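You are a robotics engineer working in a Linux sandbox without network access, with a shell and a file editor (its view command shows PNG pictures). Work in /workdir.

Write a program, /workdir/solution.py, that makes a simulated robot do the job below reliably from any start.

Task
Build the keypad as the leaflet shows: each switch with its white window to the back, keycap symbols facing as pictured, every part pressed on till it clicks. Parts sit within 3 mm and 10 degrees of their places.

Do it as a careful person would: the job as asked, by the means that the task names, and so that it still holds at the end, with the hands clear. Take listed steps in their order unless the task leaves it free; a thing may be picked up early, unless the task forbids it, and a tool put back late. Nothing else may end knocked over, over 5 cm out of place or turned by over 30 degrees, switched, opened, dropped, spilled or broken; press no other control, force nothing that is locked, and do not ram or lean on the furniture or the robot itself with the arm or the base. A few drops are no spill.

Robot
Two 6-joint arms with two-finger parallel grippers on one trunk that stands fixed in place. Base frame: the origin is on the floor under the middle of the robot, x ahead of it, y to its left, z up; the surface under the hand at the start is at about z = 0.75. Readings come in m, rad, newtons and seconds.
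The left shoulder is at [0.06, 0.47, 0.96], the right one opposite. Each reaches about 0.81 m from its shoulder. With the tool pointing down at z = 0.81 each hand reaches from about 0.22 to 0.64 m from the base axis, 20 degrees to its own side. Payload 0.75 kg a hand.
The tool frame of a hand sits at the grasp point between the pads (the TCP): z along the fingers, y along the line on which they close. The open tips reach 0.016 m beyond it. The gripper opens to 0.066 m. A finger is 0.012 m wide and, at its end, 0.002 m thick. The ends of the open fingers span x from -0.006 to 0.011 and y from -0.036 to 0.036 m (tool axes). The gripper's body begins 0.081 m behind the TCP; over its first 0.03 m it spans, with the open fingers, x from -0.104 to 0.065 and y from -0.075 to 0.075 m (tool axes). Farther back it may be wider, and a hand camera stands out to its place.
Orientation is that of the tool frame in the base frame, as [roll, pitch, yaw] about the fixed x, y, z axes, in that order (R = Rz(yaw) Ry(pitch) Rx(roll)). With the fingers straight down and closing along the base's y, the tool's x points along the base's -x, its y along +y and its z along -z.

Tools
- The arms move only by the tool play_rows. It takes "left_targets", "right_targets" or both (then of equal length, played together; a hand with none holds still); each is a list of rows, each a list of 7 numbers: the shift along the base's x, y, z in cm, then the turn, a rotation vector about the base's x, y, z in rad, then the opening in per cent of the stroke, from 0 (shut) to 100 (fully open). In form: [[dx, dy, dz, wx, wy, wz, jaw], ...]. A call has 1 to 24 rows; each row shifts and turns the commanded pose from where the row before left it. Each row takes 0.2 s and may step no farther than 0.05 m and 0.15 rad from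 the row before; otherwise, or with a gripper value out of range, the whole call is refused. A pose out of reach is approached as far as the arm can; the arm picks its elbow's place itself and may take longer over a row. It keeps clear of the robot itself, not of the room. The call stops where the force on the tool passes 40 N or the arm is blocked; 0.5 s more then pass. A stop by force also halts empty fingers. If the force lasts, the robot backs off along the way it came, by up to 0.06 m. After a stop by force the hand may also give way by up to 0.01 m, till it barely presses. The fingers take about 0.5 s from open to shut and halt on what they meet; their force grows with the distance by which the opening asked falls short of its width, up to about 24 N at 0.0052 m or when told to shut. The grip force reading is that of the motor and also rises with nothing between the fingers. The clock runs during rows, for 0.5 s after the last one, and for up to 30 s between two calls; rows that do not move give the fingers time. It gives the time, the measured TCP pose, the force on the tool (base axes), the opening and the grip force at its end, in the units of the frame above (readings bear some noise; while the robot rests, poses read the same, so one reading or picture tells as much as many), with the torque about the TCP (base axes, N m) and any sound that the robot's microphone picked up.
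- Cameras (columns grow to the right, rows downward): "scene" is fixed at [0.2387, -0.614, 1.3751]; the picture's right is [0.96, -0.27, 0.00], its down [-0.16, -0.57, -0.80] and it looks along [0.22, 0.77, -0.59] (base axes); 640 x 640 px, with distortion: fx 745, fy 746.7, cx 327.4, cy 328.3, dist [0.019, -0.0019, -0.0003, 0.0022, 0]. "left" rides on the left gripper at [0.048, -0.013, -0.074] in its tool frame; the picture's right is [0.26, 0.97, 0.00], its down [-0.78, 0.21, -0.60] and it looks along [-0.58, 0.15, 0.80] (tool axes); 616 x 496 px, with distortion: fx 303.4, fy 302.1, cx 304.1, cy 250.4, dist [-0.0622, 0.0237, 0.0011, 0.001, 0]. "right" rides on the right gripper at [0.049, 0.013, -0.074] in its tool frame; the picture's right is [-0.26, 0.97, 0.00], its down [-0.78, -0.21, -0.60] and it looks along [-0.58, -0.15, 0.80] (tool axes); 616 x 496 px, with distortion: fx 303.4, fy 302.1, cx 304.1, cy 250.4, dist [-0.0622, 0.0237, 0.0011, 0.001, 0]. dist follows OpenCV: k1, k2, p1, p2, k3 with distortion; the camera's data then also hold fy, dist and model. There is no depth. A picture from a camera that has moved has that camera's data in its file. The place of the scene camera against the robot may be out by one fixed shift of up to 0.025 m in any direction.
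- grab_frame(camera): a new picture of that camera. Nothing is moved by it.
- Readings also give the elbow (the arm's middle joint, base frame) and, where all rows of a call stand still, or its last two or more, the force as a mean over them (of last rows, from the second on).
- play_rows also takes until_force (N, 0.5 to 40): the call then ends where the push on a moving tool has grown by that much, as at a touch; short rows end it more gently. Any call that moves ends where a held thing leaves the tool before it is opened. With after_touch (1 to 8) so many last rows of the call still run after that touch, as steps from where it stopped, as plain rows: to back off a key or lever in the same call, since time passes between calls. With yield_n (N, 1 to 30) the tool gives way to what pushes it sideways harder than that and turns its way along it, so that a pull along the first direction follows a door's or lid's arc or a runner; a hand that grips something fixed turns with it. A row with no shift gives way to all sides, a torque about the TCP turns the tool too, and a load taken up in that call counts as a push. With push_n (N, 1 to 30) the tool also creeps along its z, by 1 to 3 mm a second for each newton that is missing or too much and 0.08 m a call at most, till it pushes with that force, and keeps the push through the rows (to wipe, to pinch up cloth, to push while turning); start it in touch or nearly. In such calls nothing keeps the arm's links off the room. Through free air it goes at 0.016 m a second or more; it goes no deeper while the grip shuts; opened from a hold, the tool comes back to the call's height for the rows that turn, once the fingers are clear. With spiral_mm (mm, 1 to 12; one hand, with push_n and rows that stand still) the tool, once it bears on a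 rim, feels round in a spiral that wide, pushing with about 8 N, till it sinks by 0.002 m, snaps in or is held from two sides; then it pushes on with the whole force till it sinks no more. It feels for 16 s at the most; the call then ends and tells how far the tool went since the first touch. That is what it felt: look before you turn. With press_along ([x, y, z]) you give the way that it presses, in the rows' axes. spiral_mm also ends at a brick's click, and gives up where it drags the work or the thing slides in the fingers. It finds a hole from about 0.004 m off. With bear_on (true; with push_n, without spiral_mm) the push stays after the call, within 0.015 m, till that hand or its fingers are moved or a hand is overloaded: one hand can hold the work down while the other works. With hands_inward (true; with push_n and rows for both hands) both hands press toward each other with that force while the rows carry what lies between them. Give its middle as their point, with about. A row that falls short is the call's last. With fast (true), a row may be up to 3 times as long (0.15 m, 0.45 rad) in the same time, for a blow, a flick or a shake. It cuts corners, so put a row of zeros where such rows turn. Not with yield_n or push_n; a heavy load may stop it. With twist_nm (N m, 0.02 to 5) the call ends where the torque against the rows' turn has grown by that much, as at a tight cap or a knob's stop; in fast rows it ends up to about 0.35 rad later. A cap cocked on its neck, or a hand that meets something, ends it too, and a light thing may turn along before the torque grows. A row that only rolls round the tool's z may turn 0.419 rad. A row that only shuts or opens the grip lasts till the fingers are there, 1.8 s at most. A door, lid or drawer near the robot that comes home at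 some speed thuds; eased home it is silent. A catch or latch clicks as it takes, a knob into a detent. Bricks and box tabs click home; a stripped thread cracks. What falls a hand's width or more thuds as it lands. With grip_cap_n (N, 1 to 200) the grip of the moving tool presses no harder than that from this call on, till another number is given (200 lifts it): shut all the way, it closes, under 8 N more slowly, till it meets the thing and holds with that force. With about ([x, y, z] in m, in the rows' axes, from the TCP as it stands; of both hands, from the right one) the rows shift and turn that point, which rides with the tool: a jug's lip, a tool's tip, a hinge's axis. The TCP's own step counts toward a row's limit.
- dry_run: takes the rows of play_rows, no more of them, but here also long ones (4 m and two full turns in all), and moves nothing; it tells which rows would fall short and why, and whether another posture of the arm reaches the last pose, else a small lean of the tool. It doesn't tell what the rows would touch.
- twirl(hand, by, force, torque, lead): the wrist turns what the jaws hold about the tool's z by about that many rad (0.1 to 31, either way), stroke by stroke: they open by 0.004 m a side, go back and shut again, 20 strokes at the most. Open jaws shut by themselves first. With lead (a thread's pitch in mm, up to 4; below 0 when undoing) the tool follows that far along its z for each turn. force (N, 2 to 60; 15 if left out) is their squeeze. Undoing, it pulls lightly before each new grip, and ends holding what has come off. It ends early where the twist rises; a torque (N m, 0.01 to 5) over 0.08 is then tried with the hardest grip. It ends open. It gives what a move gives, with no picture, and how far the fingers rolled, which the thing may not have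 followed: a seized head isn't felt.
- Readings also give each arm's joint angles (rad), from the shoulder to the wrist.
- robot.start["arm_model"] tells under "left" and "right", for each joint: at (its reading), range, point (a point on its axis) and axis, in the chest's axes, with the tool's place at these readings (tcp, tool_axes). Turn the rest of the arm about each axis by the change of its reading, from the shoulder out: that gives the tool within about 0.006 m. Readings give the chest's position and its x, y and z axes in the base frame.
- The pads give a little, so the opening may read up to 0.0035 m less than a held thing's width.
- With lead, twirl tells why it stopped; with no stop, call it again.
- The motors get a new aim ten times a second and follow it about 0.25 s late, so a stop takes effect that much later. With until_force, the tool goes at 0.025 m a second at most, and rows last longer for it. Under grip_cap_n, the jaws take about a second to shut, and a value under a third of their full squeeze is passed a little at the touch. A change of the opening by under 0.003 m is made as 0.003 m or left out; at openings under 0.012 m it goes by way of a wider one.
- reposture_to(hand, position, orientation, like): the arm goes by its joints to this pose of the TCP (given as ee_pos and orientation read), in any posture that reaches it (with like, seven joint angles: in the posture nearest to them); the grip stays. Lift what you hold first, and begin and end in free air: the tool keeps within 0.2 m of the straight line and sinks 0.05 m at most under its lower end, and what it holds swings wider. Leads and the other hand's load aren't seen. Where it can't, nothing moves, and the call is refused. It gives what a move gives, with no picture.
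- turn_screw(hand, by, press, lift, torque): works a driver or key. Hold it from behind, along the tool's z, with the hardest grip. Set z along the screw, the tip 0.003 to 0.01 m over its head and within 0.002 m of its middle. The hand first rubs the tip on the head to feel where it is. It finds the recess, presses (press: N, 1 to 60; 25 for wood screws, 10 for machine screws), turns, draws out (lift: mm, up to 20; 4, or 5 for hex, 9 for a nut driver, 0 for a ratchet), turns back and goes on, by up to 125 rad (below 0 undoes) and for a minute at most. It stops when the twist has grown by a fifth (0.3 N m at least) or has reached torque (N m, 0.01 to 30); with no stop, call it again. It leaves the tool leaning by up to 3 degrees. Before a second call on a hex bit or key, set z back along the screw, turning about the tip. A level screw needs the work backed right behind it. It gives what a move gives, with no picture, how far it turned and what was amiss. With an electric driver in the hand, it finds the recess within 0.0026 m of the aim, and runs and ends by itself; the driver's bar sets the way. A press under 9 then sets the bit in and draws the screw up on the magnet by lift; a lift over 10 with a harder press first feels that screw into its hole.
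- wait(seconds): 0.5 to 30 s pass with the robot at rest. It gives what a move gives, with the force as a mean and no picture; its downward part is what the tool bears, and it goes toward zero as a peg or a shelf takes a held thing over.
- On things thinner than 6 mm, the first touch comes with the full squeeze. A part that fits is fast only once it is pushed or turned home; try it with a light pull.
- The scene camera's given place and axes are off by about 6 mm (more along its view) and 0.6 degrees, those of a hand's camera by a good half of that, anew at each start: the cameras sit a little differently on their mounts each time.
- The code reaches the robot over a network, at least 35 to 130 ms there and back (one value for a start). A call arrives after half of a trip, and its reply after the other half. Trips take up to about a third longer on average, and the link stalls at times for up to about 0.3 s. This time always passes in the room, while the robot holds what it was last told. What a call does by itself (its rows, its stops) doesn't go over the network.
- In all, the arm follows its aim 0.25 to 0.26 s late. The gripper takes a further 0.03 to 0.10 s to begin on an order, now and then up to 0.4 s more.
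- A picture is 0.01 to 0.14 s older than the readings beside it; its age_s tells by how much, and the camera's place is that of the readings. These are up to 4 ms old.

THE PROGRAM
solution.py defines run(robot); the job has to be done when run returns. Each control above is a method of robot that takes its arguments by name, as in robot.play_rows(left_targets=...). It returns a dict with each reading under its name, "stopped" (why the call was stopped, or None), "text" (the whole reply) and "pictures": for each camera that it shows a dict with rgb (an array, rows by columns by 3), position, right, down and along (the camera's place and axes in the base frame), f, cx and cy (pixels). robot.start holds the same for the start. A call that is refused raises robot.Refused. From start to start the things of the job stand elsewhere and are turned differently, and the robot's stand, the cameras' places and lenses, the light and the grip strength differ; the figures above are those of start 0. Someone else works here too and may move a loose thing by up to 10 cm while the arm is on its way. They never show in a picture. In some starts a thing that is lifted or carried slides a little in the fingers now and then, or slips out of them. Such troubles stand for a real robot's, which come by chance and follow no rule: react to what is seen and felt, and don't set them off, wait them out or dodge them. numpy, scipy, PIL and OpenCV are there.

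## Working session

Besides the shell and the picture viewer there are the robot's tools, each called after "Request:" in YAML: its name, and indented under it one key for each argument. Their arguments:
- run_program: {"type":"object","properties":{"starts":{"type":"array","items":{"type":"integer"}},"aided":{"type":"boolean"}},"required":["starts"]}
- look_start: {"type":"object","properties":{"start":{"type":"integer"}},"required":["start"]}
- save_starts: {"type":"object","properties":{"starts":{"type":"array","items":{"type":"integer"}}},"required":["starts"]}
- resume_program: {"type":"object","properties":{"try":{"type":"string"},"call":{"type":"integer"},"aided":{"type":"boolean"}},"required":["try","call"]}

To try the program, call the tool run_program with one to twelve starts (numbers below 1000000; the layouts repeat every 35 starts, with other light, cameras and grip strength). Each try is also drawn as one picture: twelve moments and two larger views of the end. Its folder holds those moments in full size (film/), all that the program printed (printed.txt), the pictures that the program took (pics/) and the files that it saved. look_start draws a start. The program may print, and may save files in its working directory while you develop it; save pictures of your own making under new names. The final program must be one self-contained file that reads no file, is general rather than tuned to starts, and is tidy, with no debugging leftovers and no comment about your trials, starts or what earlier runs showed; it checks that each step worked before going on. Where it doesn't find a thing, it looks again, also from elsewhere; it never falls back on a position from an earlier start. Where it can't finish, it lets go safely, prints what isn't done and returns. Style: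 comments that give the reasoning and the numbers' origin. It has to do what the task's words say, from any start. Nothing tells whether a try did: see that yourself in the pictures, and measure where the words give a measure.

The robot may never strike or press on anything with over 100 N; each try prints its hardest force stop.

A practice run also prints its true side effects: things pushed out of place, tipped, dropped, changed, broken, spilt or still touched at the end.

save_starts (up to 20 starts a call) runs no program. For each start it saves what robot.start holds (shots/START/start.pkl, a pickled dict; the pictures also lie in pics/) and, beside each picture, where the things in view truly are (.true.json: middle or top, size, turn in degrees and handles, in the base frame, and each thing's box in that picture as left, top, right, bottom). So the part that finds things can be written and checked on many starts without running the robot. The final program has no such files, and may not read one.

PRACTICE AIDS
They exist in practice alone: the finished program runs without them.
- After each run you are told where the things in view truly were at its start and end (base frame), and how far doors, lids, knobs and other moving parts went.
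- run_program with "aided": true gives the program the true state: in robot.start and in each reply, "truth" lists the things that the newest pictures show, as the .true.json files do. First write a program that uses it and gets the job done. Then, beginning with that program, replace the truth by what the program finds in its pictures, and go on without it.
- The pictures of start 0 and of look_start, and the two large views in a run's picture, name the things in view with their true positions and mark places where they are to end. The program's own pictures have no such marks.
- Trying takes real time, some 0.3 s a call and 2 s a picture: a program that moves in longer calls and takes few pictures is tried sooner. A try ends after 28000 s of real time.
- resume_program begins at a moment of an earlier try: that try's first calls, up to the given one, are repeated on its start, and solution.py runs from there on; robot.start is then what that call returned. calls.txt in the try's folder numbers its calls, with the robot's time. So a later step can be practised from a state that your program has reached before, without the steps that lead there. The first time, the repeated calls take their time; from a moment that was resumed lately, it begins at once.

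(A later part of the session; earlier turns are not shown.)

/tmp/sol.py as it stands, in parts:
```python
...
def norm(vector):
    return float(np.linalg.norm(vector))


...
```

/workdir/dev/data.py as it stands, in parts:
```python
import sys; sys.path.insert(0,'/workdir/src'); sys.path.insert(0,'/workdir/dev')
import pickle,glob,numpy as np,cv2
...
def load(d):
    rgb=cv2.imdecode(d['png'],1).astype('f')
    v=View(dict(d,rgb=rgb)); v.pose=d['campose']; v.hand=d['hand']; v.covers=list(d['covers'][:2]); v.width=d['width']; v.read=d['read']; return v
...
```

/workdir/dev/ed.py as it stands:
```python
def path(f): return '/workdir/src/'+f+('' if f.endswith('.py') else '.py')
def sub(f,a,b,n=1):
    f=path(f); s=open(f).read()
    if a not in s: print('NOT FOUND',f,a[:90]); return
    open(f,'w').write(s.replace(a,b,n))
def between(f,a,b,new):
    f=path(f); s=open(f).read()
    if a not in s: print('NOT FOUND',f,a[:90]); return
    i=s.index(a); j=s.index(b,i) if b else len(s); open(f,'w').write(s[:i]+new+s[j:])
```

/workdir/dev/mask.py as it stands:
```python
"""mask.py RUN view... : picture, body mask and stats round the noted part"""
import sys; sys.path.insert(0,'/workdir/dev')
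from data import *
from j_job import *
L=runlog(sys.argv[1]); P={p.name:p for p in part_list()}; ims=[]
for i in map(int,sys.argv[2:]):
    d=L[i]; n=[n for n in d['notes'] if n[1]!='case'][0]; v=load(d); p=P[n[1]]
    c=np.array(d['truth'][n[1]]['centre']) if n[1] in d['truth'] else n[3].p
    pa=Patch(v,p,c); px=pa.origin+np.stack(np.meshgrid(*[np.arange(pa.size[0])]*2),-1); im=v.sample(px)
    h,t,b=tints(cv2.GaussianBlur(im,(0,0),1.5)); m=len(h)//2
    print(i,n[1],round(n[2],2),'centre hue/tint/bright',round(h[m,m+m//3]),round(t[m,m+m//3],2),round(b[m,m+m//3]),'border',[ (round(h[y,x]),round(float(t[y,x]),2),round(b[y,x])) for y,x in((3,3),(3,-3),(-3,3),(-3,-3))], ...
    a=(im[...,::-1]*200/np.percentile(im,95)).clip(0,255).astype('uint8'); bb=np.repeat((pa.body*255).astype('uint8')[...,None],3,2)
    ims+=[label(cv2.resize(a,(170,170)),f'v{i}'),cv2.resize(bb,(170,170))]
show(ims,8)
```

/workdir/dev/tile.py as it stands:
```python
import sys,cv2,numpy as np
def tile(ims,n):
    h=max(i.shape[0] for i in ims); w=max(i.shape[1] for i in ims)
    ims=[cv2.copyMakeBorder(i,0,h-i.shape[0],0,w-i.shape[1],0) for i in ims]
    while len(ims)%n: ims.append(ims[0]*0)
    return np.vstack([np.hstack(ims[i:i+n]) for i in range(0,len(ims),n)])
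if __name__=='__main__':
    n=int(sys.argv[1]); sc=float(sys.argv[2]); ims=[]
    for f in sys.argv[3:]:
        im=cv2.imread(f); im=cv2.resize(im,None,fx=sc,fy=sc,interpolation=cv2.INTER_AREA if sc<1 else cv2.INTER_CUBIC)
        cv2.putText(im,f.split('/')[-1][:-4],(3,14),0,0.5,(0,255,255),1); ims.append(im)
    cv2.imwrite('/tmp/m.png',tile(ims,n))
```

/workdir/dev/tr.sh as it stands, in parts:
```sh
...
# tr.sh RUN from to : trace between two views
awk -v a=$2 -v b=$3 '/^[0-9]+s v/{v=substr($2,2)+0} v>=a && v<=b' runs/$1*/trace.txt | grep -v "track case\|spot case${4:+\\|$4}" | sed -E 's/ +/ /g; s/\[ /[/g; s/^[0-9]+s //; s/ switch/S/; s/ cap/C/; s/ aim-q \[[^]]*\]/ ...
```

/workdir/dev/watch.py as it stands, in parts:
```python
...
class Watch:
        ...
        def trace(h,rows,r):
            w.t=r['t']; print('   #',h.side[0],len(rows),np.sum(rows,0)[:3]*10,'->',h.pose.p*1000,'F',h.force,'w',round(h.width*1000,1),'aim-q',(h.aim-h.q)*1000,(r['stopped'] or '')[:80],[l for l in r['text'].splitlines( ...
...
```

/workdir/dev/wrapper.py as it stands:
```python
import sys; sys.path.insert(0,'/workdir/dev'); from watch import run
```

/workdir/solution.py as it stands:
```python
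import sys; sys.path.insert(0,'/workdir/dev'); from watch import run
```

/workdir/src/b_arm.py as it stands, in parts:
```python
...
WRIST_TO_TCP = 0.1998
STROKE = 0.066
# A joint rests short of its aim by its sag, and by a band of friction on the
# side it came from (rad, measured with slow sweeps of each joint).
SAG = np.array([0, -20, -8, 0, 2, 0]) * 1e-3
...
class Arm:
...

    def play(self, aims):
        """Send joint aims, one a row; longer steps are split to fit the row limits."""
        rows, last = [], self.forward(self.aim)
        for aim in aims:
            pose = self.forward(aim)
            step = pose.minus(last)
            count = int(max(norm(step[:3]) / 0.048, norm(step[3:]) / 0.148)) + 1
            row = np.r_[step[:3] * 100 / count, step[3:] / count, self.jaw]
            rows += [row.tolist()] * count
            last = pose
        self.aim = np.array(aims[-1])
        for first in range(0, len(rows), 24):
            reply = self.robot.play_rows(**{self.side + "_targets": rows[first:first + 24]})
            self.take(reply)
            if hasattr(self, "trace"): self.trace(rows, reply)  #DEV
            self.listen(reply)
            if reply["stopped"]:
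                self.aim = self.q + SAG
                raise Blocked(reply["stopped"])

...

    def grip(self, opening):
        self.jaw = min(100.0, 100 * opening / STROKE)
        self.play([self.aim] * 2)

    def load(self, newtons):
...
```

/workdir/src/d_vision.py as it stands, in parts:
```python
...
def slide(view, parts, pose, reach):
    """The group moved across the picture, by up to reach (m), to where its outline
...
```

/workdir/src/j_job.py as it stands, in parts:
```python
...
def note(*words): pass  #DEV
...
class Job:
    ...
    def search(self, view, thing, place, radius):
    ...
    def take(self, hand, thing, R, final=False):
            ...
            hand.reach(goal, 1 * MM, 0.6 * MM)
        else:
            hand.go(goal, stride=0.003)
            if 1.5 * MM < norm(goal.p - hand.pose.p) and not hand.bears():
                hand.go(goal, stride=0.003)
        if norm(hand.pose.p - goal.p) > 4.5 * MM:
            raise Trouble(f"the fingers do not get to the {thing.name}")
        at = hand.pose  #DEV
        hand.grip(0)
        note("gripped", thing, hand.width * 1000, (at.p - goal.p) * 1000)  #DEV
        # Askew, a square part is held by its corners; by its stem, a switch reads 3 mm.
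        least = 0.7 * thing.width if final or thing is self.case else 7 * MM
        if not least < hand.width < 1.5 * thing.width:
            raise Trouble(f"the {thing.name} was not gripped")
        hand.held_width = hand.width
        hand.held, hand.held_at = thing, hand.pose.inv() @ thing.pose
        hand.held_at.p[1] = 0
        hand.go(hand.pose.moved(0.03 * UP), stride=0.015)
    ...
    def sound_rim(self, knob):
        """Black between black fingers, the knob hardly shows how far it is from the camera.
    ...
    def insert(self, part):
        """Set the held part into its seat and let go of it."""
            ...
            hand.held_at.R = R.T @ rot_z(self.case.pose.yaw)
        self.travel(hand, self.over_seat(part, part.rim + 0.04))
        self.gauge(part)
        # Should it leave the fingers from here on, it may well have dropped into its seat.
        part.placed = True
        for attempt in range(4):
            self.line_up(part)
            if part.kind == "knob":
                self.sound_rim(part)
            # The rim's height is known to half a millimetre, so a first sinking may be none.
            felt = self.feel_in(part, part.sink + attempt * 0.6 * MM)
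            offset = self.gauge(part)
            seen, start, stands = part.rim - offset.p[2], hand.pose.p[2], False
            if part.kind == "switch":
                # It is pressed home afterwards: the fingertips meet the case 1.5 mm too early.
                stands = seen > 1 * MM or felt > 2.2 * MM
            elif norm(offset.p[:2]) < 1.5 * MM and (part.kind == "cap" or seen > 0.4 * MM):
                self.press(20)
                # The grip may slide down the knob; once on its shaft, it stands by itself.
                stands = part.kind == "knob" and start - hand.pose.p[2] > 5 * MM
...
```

View /tmp/m.png

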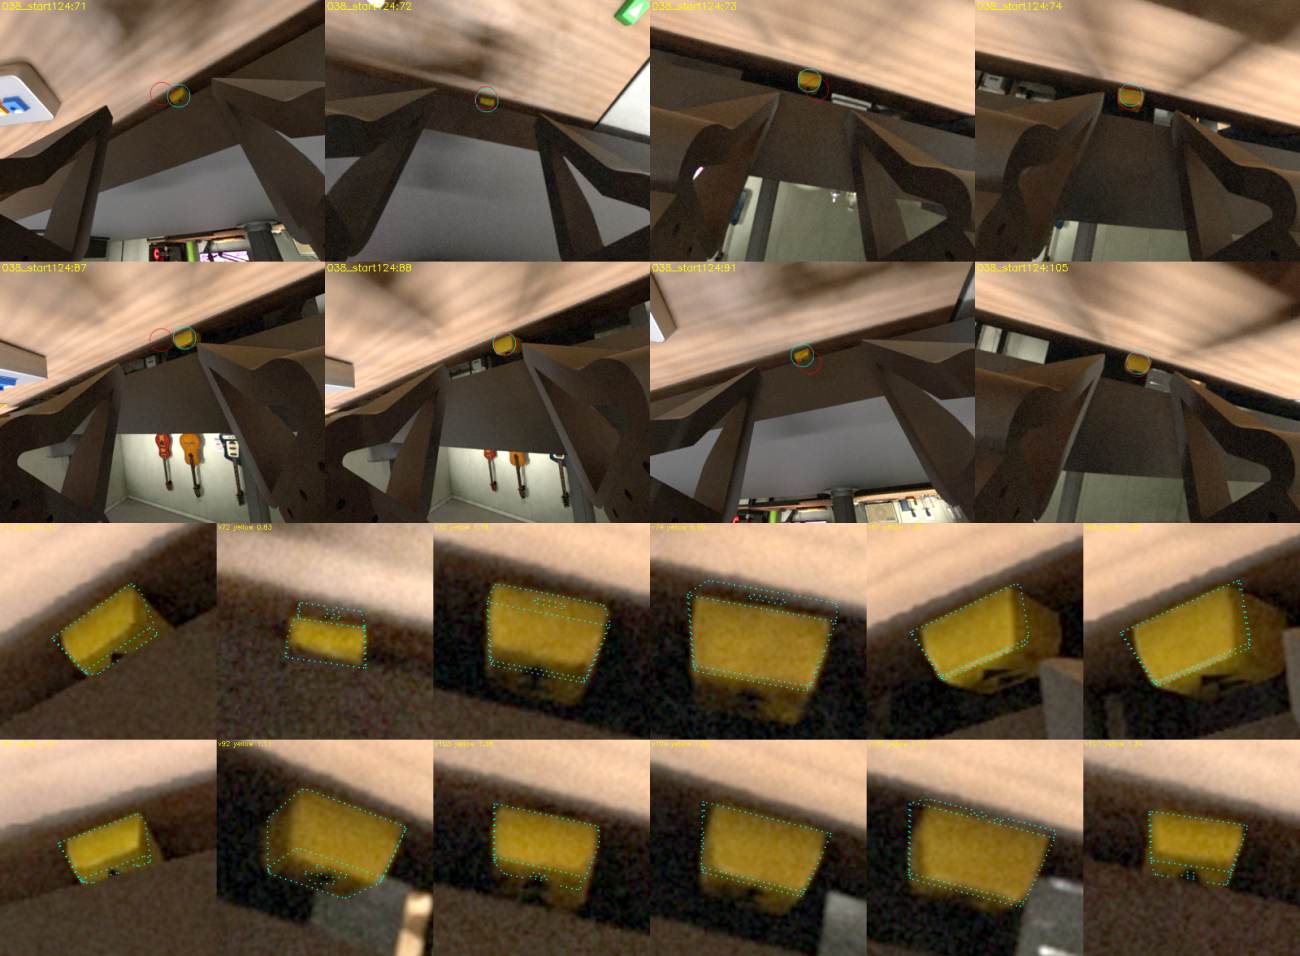

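```bash
cd /workdir && cat > dev/slips.py <<'EOF'
import re,glob,sys,pickle,numpy as np,os
sys.path.insert(0,'/workdir/dev')
from data import *
import j_job
for f in sorted(glob.glob('/workdir/runs/0[2-9][0-9]_*/trace.txt')):
    if f<'/workdir/runs/024' or not os.path.exists(f.replace('trace.txt','log.pkl')): continue
    T=open(f).read().splitlines(); L=None; last=None; name=None; g=0
    for k,l in enumerate(T):
        m=re.search(r'gripped (.*?) [\d.]+ ',l)
        if m: name=m[1]; g=k
        m=re.search(r'v(\d+) SETBACK (.*held thing left|.*slipped out)',l)
        if m:
            L=L or pickle.load(open(f.replace('trace.txt','log.pkl'),'rb')); i=int(m[1])
            pos=[np.array(re.search(r'-> \[(.*?)\]',x)[1].split(),float) for x in T[g:k] if x.startswith('   #')]
            before=L[i]['truth'][name]['centre']; after=next((d['truth'][name] for d in L[i+1:] if d['truth'][name]['centre']!=before),None)
            if after: print(f.split('/')[-2],i,name,'calls since grip',len(pos),'at',pos[-1].round(),'moved',int(np.linalg.norm((np.array(after['centre'])*1e3-pos[-1])[:2])),'to',after['centre'],after['tilt'],m[2][-12:])
EOF
python dev/slips.py; ls -d runs/02[4-9]_* runs/03* | wc -l
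```

```text
027_start58 72 green cap calls since grip 2 at [272.  47. 822.] moved 107 to [0.329, 0.138, 0.755] 180 d thing left
032_start70 66 green cap calls since grip 2 at [451. 308. 821.] moved 3 to [0.453, 0.311, 0.755] 180 d thing left
032_start70 88 red cap calls since grip 2 at [420.  70. 824.] moved 106 to [0.382, -0.029, 0.755] 180 d thing left
032_start71 60 yellow cap calls since grip 2 at [422. 104. 804.] moved 44 to [0.465, 0.115, 0.755] 0 d thing left
033_start38 144 knob calls since grip 1 at [420. 386. 789.] moved 17 to [0.403, 0.383, 0.761] 90 d thing left
033_start44 52 case calls since grip 1 at [340. 357. 790.] moved 6 to [0.339, 0.351, 0.767] 0 d thing left
033_start44 159 yellow cap calls since grip 3 at [411. 110. 762.] moved 52 to [0.432, 0.061, 0.758] 104 d thing left
033_start44 174 yellow cap calls since grip 2 at [436. 209. 816.] moved 14 to [0.435, 0.194, 0.755] 0 d thing left
033_start62 69 yellow cap calls since grip 16 at [ 300. -172.  761.] moved 8 to [0.309, -0.171, 0.755] 0 d thing left
033_start62 76 yellow cap calls since grip 2 at [ 436. -174.  823.] moved 38 to [0.471, -0.19, 0.755] 180 d thing left
034_start43 48 purple switch calls since grip 4 at [ 265. -123.  800.] moved 87 to [0.307, -0.046, 0.758] 90 d thing left
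038_start124 57 yellow cap calls since grip 2 at [294.  42. 818.] moved 143 to [0.166, -0.023, 0.755] 0 d thing left
52
```

```bash
cd /workdir && ls runs/038_start124 | head; awk -F'[ :]' '1' runs/038_start124/calls.txt | grep -n "" | sed -n '255,275p' | cut -c1-220; grep -n "33[4-9]\.\|340\." runs/038_start124/calls.txt | cut -c1-200 | head
```

```text
calls.txt
film
film.png
log.pkl
out.txt
pics
printed.txt
solution.py
trace.txt
255:255 322.9 s grab_frame
256:256 322.9 s grab_frame
257:257 328.8 s play_rows
258:258 328.8 s grab_frame
259:259 328.9 s grab_frame
260:260 330.2 s play_rows
261:261 330.3 s grab_frame
262:262 330.3 s grab_frame
263:263 331.4 s play_rows
264:264 332.6 s play_rows
265:265 333.6 s play_rows
266:266 334.5 s play_rows
267:267 335.4 s play_rows
268:268 336.5 s play_rows
269:269 337.5 s play_rows
270:270 339.8 s play_rows
271:271 340.6 s play_rows
272:272 341.8 s play_rows
273:273 343.5 s play_rows
274:274 345.8 s play_rows
275:275 345.9 s grab_frame
266:266 334.5 s play_rows
267:267 335.4 s play_rows
268:268 336.5 s play_rows
269:269 337.5 s play_rows
270:270 339.8 s play_rows
271:271 340.6 s play_rows
```

```bash
cd /workdir && cat > dev/sliptest.py <<'EOF'
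CAP = 200
def run(robot):
    def play(rows, **how):
        r = robot.play_rows(left_targets=rows, **how)
        print(round(r["t"],1), [round(x*1000) for x in r["left_ee_pos"]], round(r["left_grip_width"]*1000,1), r["left_gripper_force"], (r["stopped"] or "")[:70], [l for l in r["text"].splitlines() if l.startswith("heard")])
        return r
    play([[0,0,0,0,0,0,0]]*6, grip_cap_n=CAP)
    play([[0,0,1.56,0,0,0,0]]*2)
    play([[0,0,2,0,0,0,0]]*2+[[-.1,.4,0,0,0,.1,0]]*16)
    play([[0,0,0,0,0,0,0]]*6)
EOF
sed -i 's/^CAP = .*/CAP = 200/' dev/sliptest.py; cp dev/sliptest.py solution.py
```

```text
(no output)
```

Request:
resume_program:
  try: "038_start124"
  call: 267

```text
start 124: the program ran to its end; ended at 342 s after 4 calls; force stops 0; side effects: none; picture: runs/039_start124/film.png
truly, at the start (base frame, m): keypad case middle [0.433, 0.052, 0.767], turned 14.0 degrees; blue key switch middle [0.33, 0.067, 0.759], turned 49.0 degrees; orange key switch middle [0.527, 0.143, 0.759], turned -29.0 degrees; purple key switch middle [0.382, 0.166, 0.759], turned -29.0 degrees; yellow keycap middle [0.294, 0.024, 0.755], turned -90.0 degrees; green keycap middle [0.296, -0.125, 0.755], turned -11.0 degrees; red keycap middle [0.532, -0.099, 0.755], turned -114.0 degrees; volume knob middle [0.518, -0.043, 0.758], turned 52.0 degrees; fuse middle [0.407, -0.253, 0.77], turned -90.0 degrees; keycap rack middle [0.399, -0.07, 0.755], turned -90.0 degrees; preamp valve middle [0.477, -0.253, 0.789], turned -90.0 degrees; preamp valve middle [0.477, -0.305, 0.789], turned -90.0 degrees; switch rack middle [0.399, 0.25, 0.755], turned -90.0 degrees; power valve middle [0.549, -0.253, 0.8], turned -90.0 degrees; pilot lamp lens middle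 [0.407, -0.357, 0.778], turned -90.0 degrees; valve rack middle [0.477, -0.305, 0.76], turned -90.0 degrees
truly, at the end (base frame, m): keypad case middle [0.29, 0.127, 0.767], turned 60.0 degrees; blue key switch middle [0.271, 0.094, 0.773], turned 61.0 degrees; orange key switch middle [0.28, 0.11, 0.773], turned 60.0 degrees; purple key switch middle [0.29, 0.127, 0.773], turned 60.0 degrees; yellow keycap middle [0.293, 0.026, 0.755], turned -79.0 degrees; green keycap middle [0.296, -0.125, 0.755], turned -11.0 degrees; red keycap middle [0.532, -0.099, 0.755], turned -114.0 degrees; volume knob middle [0.518, -0.043, 0.758], turned 52.0 degrees; keycap rack middle [0.399, -0.07, 0.755], turned -90.0 degrees; switch rack middle [0.399, 0.25, 0.755], turned -90.0 degrees; pilot lamp lens middle [0.407, -0.357, 0.778], turned -90.0 degrees; amplifier chassis middle [0.467, -0.59, 0.815], turned -90.0 degrees; preamp valve middle [0.477, -0.357, 0.789], turned -90.0 degrees; fuse middle [0.407, -0.253, 0.77], turned -90.0 degrees; fuse cap middle [0.407, -0.305, 0.78], turned -90.0 degrees; preamp valve middle [0.477, -0.305, 0.789], turned -90.0 degrees
337.3 [298, 24, 769] 16.8 33.0  []
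338.3 [297, 25, 798] 16.8 33.0  []
340.4 [296, 34, 842] 0.0 25.9 stopped in row 7 (left hand): the held thing left the tool; the comman ['heard: thud']
342.2 [296, 34, 842] 0.0 25.8  []
```

```bash
cd /workdir && sed -i 's/^CAP = .*/CAP = 9/' dev/sliptest.py; cp dev/sliptest.py solution.py
```

```text
(no output)
```

Request:
resume_program:
  try: "038_start124"
  call: 267

```text
start 124: the program ran to its end; ended at 345 s after 4 calls; force stops 0; side effects: pad cap is still touched; picture: runs/040_start124/film.png
truly, at the start (base frame, m): keypad case middle [0.433, 0.052, 0.767], turned 14.0 degrees; blue key switch middle [0.33, 0.067, 0.759], turned 49.0 degrees; orange key switch middle [0.527, 0.143, 0.759], turned -29.0 degrees; purple key switch middle [0.382, 0.166, 0.759], turned -29.0 degrees; yellow keycap middle [0.294, 0.024, 0.755], turned -90.0 degrees; green keycap middle [0.296, -0.125, 0.755], turned -11.0 degrees; red keycap middle [0.532, -0.099, 0.755], turned -114.0 degrees; volume knob middle [0.518, -0.043, 0.758], turned 52.0 degrees; fuse middle [0.407, -0.253, 0.77], turned -90.0 degrees; keycap rack middle [0.399, -0.07, 0.755], turned -90.0 degrees; preamp valve middle [0.477, -0.253, 0.789], turned -90.0 degrees; preamp valve middle [0.477, -0.305, 0.789], turned -90.0 degrees; switch rack middle [0.399, 0.25, 0.755], turned -90.0 degrees; power valve middle [0.549, -0.253, 0.8], turned -90.0 degrees; pilot lamp lens middle [0.407, -0.357, 0.778], turned -90.0 degrees; valve rack middle [0.477, -0.305, 0.76], turned -90.0 degrees
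truly, at the end (base frame, m): keypad case middle [0.29, 0.127, 0.767], turned 60.0 degrees; yellow keycap middle [0.276, 0.078, 0.828], turned 0.0 degrees; green keycap middle [0.296, -0.125, 0.755], turned -11.0 degrees; red keycap middle [0.532, -0.099, 0.755], turned -114.0 degrees; volume knob middle [0.518, -0.043, 0.758], turned 52.0 degrees; keycap rack middle [0.399, -0.07, 0.755], turned -90.0 degrees; switch rack middle [0.399, 0.25, 0.755], turned -90.0 degrees; pilot lamp lens middle [0.407, -0.357, 0.778], turned -90.0 degrees; amplifier chassis middle [0.467, -0.59, 0.815], turned -90.0 degrees; preamp valve middle [0.477, -0.357, 0.789], turned -90.0 degrees; fuse cap middle [0.407, -0.305, 0.78], turned -90.0 degrees; preamp valve middle [0.477, -0.305, 0.789], turned -90.0 degrees; power valve middle [0.549, -0.357, 0.8], turned -90.0 degrees; fuse middle [0.407, -0.253, 0.77], turned -90.0 degrees; valve rack middle [0.477, -0.305, 0.76], turned -90.0 degrees; preamp valve middle [0.477, -0.253, 0.789], turned -90.0 degrees
338.1 [298, 24, 770] 17.4 8.4  []
339.1 [297, 25, 798] 17.6 9.0  []
343.2 [284, 82, 845] 16.8 6.3  []
345.0 [284, 82, 844] 16.8 6.1  []
```

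```bash
cd /workdir && cp dev/wrapper.py solution.py && cat > /tmp/e.py <<'EOF'
import sys; sys.path.insert(0,'/workdir/dev')
from ed import *
sub('b_arm','''    def play(self, aims):
        """Send joint aims, one a row; longer steps are split to fit the row limits."""''','''    def play(self, aims, **options):
        """Send joint aims, one a row; longer steps are split to fit the row limits."""''')
sub('b_arm','''            reply = self.robot.play_rows(**{self.side + "_targets": rows[first:first + 24]})
''','''            options[self.side + "_targets"] = rows[first:first + 24]
            reply = self.robot.play_rows(**options)
''')
sub('b_arm','''    def grip(self, opening):
        self.jaw = min(100.0, 100 * opening / STROKE)
        self.play([self.aim] * 2)
''','''    def grip(self, opening, newtons=FULL_GRIP):
        self.jaw = min(100.0, 100 * opening / STROKE)
        self.play([self.aim] * 2, grip_cap_n=newtons)
''')
sub('b_arm','''STROKE = 0.066
''','''STROKE = 0.066
FULL_GRIP = 200
''')
sub('j_job','''        hand.grip(0)
        note("gripped"''','''        # A keycap is a wedge, and would shoot far out of a hard grip if it began to slide.
        hand.grip(0, 10 if thing.kind == "cap" else FULL_GRIP)
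        note("gripped"''')
sub('j_job','''                self.sound_rim(part)
''','''                self.sound_rim(part)
            elif part.kind == "cap":
                hand.grip(0, FULL_GRIP)
''')
EOF
python /tmp/e.py; sed -i 's/    pa=Patch(v,p,c);/    pa=Patch(v,p,n[3].p,[v.covers[1 if d["side"]=="left" else 0]]) if n[0]=="in hand" else Patch(v,p,c);/' dev/mask.py; python dev/mask.py 038_start134 52 60 86 93; cp /tmp/m.png /tmp/a.png; python dev/mask.py 038_start133 88 89;  cp /tmp/m.png /tmp/b.png; python dev/mask.py 036_start94 69 77; python -c "
import cv2,numpy as np
a=[cv2.imread(f'/tmp/{x}.png') for x in 'abm']
cv2.imwrite('/tmp/m.png',np.vstack([a[0][:,:1360],np.hstack([a[1][:,:680],a[2][:,:680]])]))"
```

```text
52 purple switch 0.38 centre hue/tint/bright -72 0.07 3 border [(-103, 0.03, 127), (-111, 0.03, 79), (15, 0.04, 6), (42, 0.04, 3)] gains [101.7 100.2  96.7]
60 purple switch 0.41 centre hue/tint/bright -78 0.15 5 border [(-105, 0.03, 119), (-109, 0.03, 76), (8, 0.02, 5), (11, 0.04, 2)] gains [101.7 100.2  96.7]
86 green cap -1.35 centre hue/tint/bright 167 0.09 1 border [(-106, 0.02, 37), (-103, 0.03, 45), (54, 0.13, 20), (47, 0.08, 3)] gains [101.7 100.2  96.7]
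93 green cap 0.1 centre hue/tint/bright 171 0.09 2 border [(-107, 0.03, 46), (-104, 0.03, 42), (53, 0.09, 22), (43, 0.07, 4)] gains [101.7 100.2  96.7]
88 green cap 1.83 centre hue/tint/bright 152 0.39 15 border [(54, 0.13, 50), (56, 0.14, 31), (41, 0.09, 4), (52, 0.11, 43)] gains [ 97.5  99.2 105.4]
89 green cap 0.41 centre hue/tint/bright 163 0.14 3 border [(-103, 0.03, 138), (51, 0.08, 48), (57, 0.12, 4), (52, 0.11, 14)] gains [ 97.5  99.2 105.4]
69 green cap 0.59 centre hue/tint/bright 169 0.1 2 border [(-115, 0.03, 85), (-148, 0.01, 22), (47, 0.04, 4), (58, 0.05, 20)] gains [105.5  98.7  93.3]
77 green cap 0.65 centre hue/tint/bright 166 0.12 3 border [(-111, 0.03, 84), (-148, 0.01, 22), (28, 0.03, 4), (56, 0.06, 15)] gains [105.5  98.7  93.3]
```

```bash
cd /workdir && ls && ls src dev && wc -l src/* && cat solution.py | head -40 && python dev/smoke.py 027_start47 2>&1 | tail -20
```

```text
dev
pics
runs
shots
solution.py
src
start0
dev:
__pycache__
an1.py
an2.py
an3.py
arm0.py
bias.py
body.py
build.py
bundle.py
cam0.py
cov.py
cr.py
data.py
ed.py
findcase0.py
gl.py
good1.py
ih.py
k.sh
kb.sh
kin.py
lay.py
ld.py
map.py
mask.py
mech.py
models.py
mont.py
o.sh
ov.py
plot.py
pm.py
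reg.py
rk.py
slips.py
sliptest.py
smoke.py
stirs.py
sunk.py
tile.py
tr.sh
v.py
watch.py
wrapper.py

src:
__pycache__
a_geometry.py
b_arm.py
c_shapes.py
d_vision.py
e_hand.py
f_parts.py
g_robot.py
h_table.py
header.txt
i_plan.py
j_job.py
      0 src/__pycache__
     90 src/a_geometry.py
    154 src/b_arm.py
    120 src/c_shapes.py
    241 src/d_vision.py
     54 src/e_hand.py
    289 src/f_parts.py
    144 src/g_robot.py
    217 src/h_table.py
      8 src/header.txt
    231 src/i_plan.py
    549 src/j_job.py
   2097 totalwc: src/__pycache__: Is a directory
```

```bash
cd /workdir && cat src/header.txt src/a_geometry.py src/b_arm.py
```

```text
"""Builds the three-key keypad: three switches, three keycaps, then the knob.

The arms are soft and their readings are some degrees off, while the parts fit
to a fraction of a millimetre. So everything is steered by the hand cameras:
drawn models of the case and the parts are fitted to the pictures, a held part is
measured against its seat in one and the same picture, and the last millimetre is
found by touch. A part counts as done when it has clicked and is seen in its seat.
"""
import copy
import itertools

import cv2
import numpy as np
from scipy.spatial.transform import Rotation

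MM = 0.001
DEG = np.pi / 180
TABLE = 0.75
UP = np.array([0.0, 0.0, 1.0])


# ---------------------------------------------------------------- geometry

def rot(vector):
    return cv2.Rodrigues(np.asarray(vector, float))[0]


def rot_x(angle):
    return rot([angle, 0, 0])


def rot_y(angle):
    return rot([0, angle, 0])


def rot_z(angle):
    return rot([0, 0, angle])


def rotvec(matrix):
    return Rotation.from_matrix(matrix).as_rotvec()


def norm(vector):
    return float(np.linalg.norm(vector))


def wrap(angle):
    return (angle + np.pi) % (2 * np.pi) - np.pi


def swing(a, b):
    """The shortest turn, as a rotation vector, from unit vector a to b."""
    axis = np.cross(a, b)
    return axis * np.arctan2(norm(axis), a @ b) / max(norm(axis), 1e-12)


class Pose:
    """A rigid frame; a @ b chains frames, a(points) carries points."""

    def __init__(self, p=(0, 0, 0), R=np.eye(3)):
        self.p = np.array(p, float)
        self.R = np.array(R, float)

    def __matmul__(self, other):
        return Pose(self(other.p), self.R @ other.R)

    def __call__(self, points):
        return np.asarray(points) @ self.R.T + self.p

    def inv(self):
        return Pose(-self.R.T @ self.p, self.R.T)

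    def moved(self, shift, turn=(0, 0, 0)):
        """Shifted, and turned about its own origin, in the parent's axes."""
        return Pose(self.p + shift, rot(turn) @ self.R)

    def minus(self, other):
        """The shift and turn for which other.moved() gives this frame."""
        return np.r_[self.p - other.p, rotvec(self.R @ other.R.T)]

    @property
    def yaw(self):
        return np.arctan2(self.R[1, 0] - self.R[0, 1], self.R[0, 0] + self.R[1, 1])

    @property
    def tilt(self):
        return np.arccos(np.clip(self.R[2, 2], -1, 1))


DOWN = np.diag([-1.0, 1.0, -1.0])


def pointing(yaw, lean=0.0, roll=0.0):
    """Tool axes with the camera looking toward yaw and the fingers leant that way."""
    return rot_z(yaw) @ rot_y(-lean) @ rot_x(roll) @ DOWN


from a_geometry import *  #DEV
# -------------------------------------------------------------------- arms

# Link lengths, from robot.start["arm_model"] turned back to zero readings.
UPPER_ARM = np.array([0.05955, 0.0, 0.3])
FOREARM = 0.3
WRIST_TO_TCP = 0.1998
STROKE = 0.066
FULL_GRIP = 200
# A joint rests short of its aim by its sag, and by a band of friction on the
# side it came from (rad, measured with slow sweeps of each joint).
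SAG = np.array([0, -20, -8, 0, 2, 0]) * 1e-3
BAND = np.array([3.5, 9, 4.5, 1, 1.5, 2]) * 1e-3
# Stiffness of shoulder and elbow (N m/rad): motor torque against aim error.
SHOULDER_STIFFNESS, ELBOW_STIFFNESS = 140.0, 370.0


class Blocked(Exception):
    """A move cannot be made, or met something on its way."""


class Arm:
    """One arm, steered joint by joint so that sag and friction can be allowed for."""

    def __init__(self, robot, side):
        self.robot, self.side = robot, side
        self.sign = 1 if side == "left" else -1
        self.shoulder = np.array([0.06, 0.47 * self.sign, 0.96])
        self.jaw = 100.0
        self.clicked = False
        self.take(robot.start)
        self.aim = self.q + SAG

    def forward(self, q):
        upper = rot_z(-self.sign * q[0]) @ rot_y(q[1])
        fore = upper @ rot_y(q[2])
        R = fore @ rot_z(-self.sign * q[3]) @ rot_y(q[4]) @ rot_z(-self.sign * q[5])
        return Pose(self.shoulder + upper @ UPPER_ARM + fore[:, 2] * FOREARM
                    + R[:, 2] * WRIST_TO_TCP, R)

    def joints(self, pose):
        """Elbow-up solution; a pose out of reach gives a straight arm."""
        wrist = pose.p - WRIST_TO_TCP * pose.R[:, 2] - self.shoulder
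        heading = np.arctan2(wrist[1], wrist[0])
        upper, crank = norm(UPPER_ARM), np.arctan2(UPPER_ARM[0], UPPER_ARM[2])
        bend = np.arccos(np.clip((wrist @ wrist - upper ** 2 - FOREARM ** 2)
                                 / (2 * upper * FOREARM), -1, 1))
        rise = (np.arctan2(norm(wrist[:2]), wrist[2])
                - np.arctan2(FOREARM * np.sin(bend), upper + FOREARM * np.cos(bend)))
        M = (rot_z(heading) @ rot_y(rise + bend)).T @ pose.R
        return np.array([-self.sign * heading, rise - crank, bend + crank,
                         -self.sign * np.arctan2(M[1, 2], M[0, 2]),
                         np.arccos(np.clip(M[2, 2], -1, 1)),
                         -self.sign * np.arctan2(M[2, 1], -M[2, 0])])

    @staticmethod
    def slack(q):
        """How far (rad) the posture is from a straight elbow or wrist, or a joint's end."""
        return min(q[2] - 0.38, 2.6 - q[2], q[4] - 0.2, 2.15 - q[4], 3.0 - abs(q[5]),
                   1.9 - abs(q[3]), 1.2 - q[1], 2.0 - abs(q[0]))

    def take(self, reply):
        turn = Rotation.from_euler("xyz", reply[self.side + "_orientation"])
        self.read = Pose(reply[self.side + "_ee_pos"], turn.as_matrix())
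        self.q = self.joints(self.read)
        self.width = reply[self.side + "_grip_width"]
        self.force = np.array(reply[self.side + "_force"])

    def play(self, aims, **options):
        """Send joint aims, one a row; longer steps are split to fit the row limits."""
        rows, last = [], self.forward(self.aim)
        for aim in aims:
            pose = self.forward(aim)
            step = pose.minus(last)
            count = int(max(norm(step[:3]) / 0.048, norm(step[3:]) / 0.148)) + 1
            row = np.r_[step[:3] * 100 / count, step[3:] / count, self.jaw]
            rows += [row.tolist()] * count
            last = pose
        self.aim = np.array(aims[-1])
        for first in range(0, len(rows), 24):
            options[self.side + "_targets"] = rows[first:first + 24]
            reply = self.robot.play_rows(**options)
            self.take(reply)
            if hasattr(self, "trace"): self.trace(rows, reply)  #DEV
            self.listen(reply)
            if reply["stopped"]:
                self.aim = self.q + SAG
                raise Blocked(reply["stopped"])

    def route(self, start, goal, stride):
        """Postures from start to goal: an arc about the shoulder, with the wrist
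        rolled the way round that keeps it inside its range."""
        def coordinates(q):
            pose = self.forward(q)
            arm = pose.p - self.shoulder
            lean = swing(-UP, pose.R[:, 2])
            yaw = Pose(R=rot(-lean) @ pose.R @ DOWN).yaw
            near = self.sign * (q[5] + q[3] * np.cos(q[4]) - q[0])
            return np.r_[np.arctan2(arm[1], arm[0]), norm(arm[:2]), arm[2], lean,
                         near + wrap(yaw - near)]

        a, b = coordinates(start), coordinates(goal)
        length = norm([(b[0] - a[0]) * max(a[1], b[1]), b[1] - a[1], b[2] - a[2]])
        count = int(max(length / stride, norm(b[3:] - a[3:]) / 0.135)) + 1
        path = []
        for t in np.arange(1, count + 1) / count:
            c = a + t * (b - a)
            place = self.shoulder + [c[1] * np.cos(c[0]), c[1] * np.sin(c[0]), c[2]]
            path.append(self.joints(Pose(place, rot(c[3:6]) @ rot_z(c[6]) @ DOWN)))
        return path

    def move(self, *poses, stride=0.03, jaw=None, free=True):
        """Go through poses as the motors read them. A free move also corrects the
        aim by what was missed; one that may end in contact must not."""
        aims, here = [], self.q
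        for pose in poses:
            goal = self.joints(pose)
            if self.slack(goal) < -0.06 and norm(pose.p - self.read.p) > 0.05:
                raise Blocked("out of reach")
            path = self.route(here, goal, stride)
            for i, q in enumerate(path):
                ahead = q - (path[i - 3] if i >= 3 else here)
                aims.append(q + SAG + BAND * np.clip(ahead / 0.002, -1, 1))
            here = goal
        if jaw is not None:
            self.jaw = min(100.0, 100 * jaw / STROKE)
        # After a long step the arm needs one more row to come to rest.
        self.play(aims + aims[-1:] * (stride > 0.02))
        if free:
            # Aims scatter by about 2.5 mrad, so half of a small miss is chance.
            miss = np.clip(self.q - here, -0.02, 0.02)
            self.aim += miss - np.clip(miss / 2, -0.0025, 0.0025)

    def bears(self):
        """Whether the tool leans on something; friction alone reads up to about 10 N."""
        return self.force[2] > 14

    def listen(self, reply):
        sounds = [line for line in reply["text"].splitlines() if line.startswith("heard")]
        self.clicked |= any("snap" in sound or "click" in sound for sound in sounds)

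    def grip(self, opening, newtons=FULL_GRIP):
        self.jaw = min(100.0, 100 * opening / STROKE)
        self.play([self.aim] * 2, grip_cap_n=newtons)

    def load(self, newtons):
        """The change of aim that presses straight down; shifting the aim down
        instead would tip the stiff wrist and drag the work sideways."""
        arm = norm((self.read.p - self.shoulder)[:2])
        elbow = (rot_y(self.q[1]) @ UPPER_ARM)[0]
        return newtons * np.array([0, arm / SHOULDER_STIFFNESS,
                                   (arm - elbow) / ELBOW_STIFFNESS, 0, 0, 0])
```

```bash
cd /workdir && cat solution.py | head -40; python dev/smoke.py 027_start47 2>&1 | tail -20; cat dev/smoke.py
```

```text
import sys; sys.path.insert(0,'/workdir/dev'); from watch import run
case 0.9 left y-54/l-0 [300.  80. 750.] y-75/l-0 True 
blue switch 0.1 left y-82/l-0 [310.  50. 750.] y-60/l-0 True [array([472.7, 326.1, 762. ])]
green cap 8.5 left y-180/l-35 [350. 210. 750.] y60/l50 False [array([491.2, 148.1, 762. ])]
knob 0.2 left y120/l-15 [310.  50. 750.] y-60/l-15 False [array([570.9, 147.4, 762. ])]
ok 2.8s
"""smoke.py RUN: the planner on a logged survey, with true poses."""
import sys,time; sys.path.insert(0,'/workdir/dev')
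from data import *
from j_job import *
def setup(pat):
    L=runlog(pat)
    class R: start=pickle.load(open('/workdir/shots/0/start.pkl','rb'))
    j=Job(R); V=[]
    for d in L[:8]:
        v=load(d); v.image*=[e['gains'] for e in L if e['side']==d['side']][-1]/d['gains']; V.append(v)
    j.plan.table=Table(V); T=L[9]['truth']
    for p in j.parts+[j.case]: t=T[p.name]; p.pose=Pose(np.array(t['centre'])+[0,0,.005*(p is j.case)],rot_z(t['yaw']*DEG))
    j.plan.builder=j.hands[0]; return j,V
def yl(R): return f"y{np.arctan2(-R[0,1],R[1,1])/DEG:.0f}/l{np.arcsin(-R[2,0])/DEG:.0f}"
if __name__=='__main__':
    j,V=setup(sys.argv[1]); pl=j.plan; j.parts[4].pose.R=rot_x(np.pi); t=time.time()
    for p in (j.case,j.parts[0],j.parts[4],j.parts[6]):
        m=pl.ferry(j.hands,p); print(p.name,round(m[0],1),m[1].side,yl(m[2]),m[3]*1000,yl(m[4]),p is j.case or pl.final_grasp(p,3) is not None,[leads(V,p,pl.table,[])[0]*1000] if p is not j.case else '')
    c,pose=pl.vantage(j.hands[0],j.parts[0].pose.p,.16,True); pl.way(j.hands[0],pose); print('ok %.1fs'%(time.time()-t))
    t=pl.table; im=np.zeros(t.top.shape+(3,),'uint8'); im[...,0]=np.clip(t.around*900,0,255); im[t.top]=(40,40,200); im[t.bare]=(90,160,90); cv2.imwrite('/tmp/m.png',im[70:400][::-1,::-1])
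```

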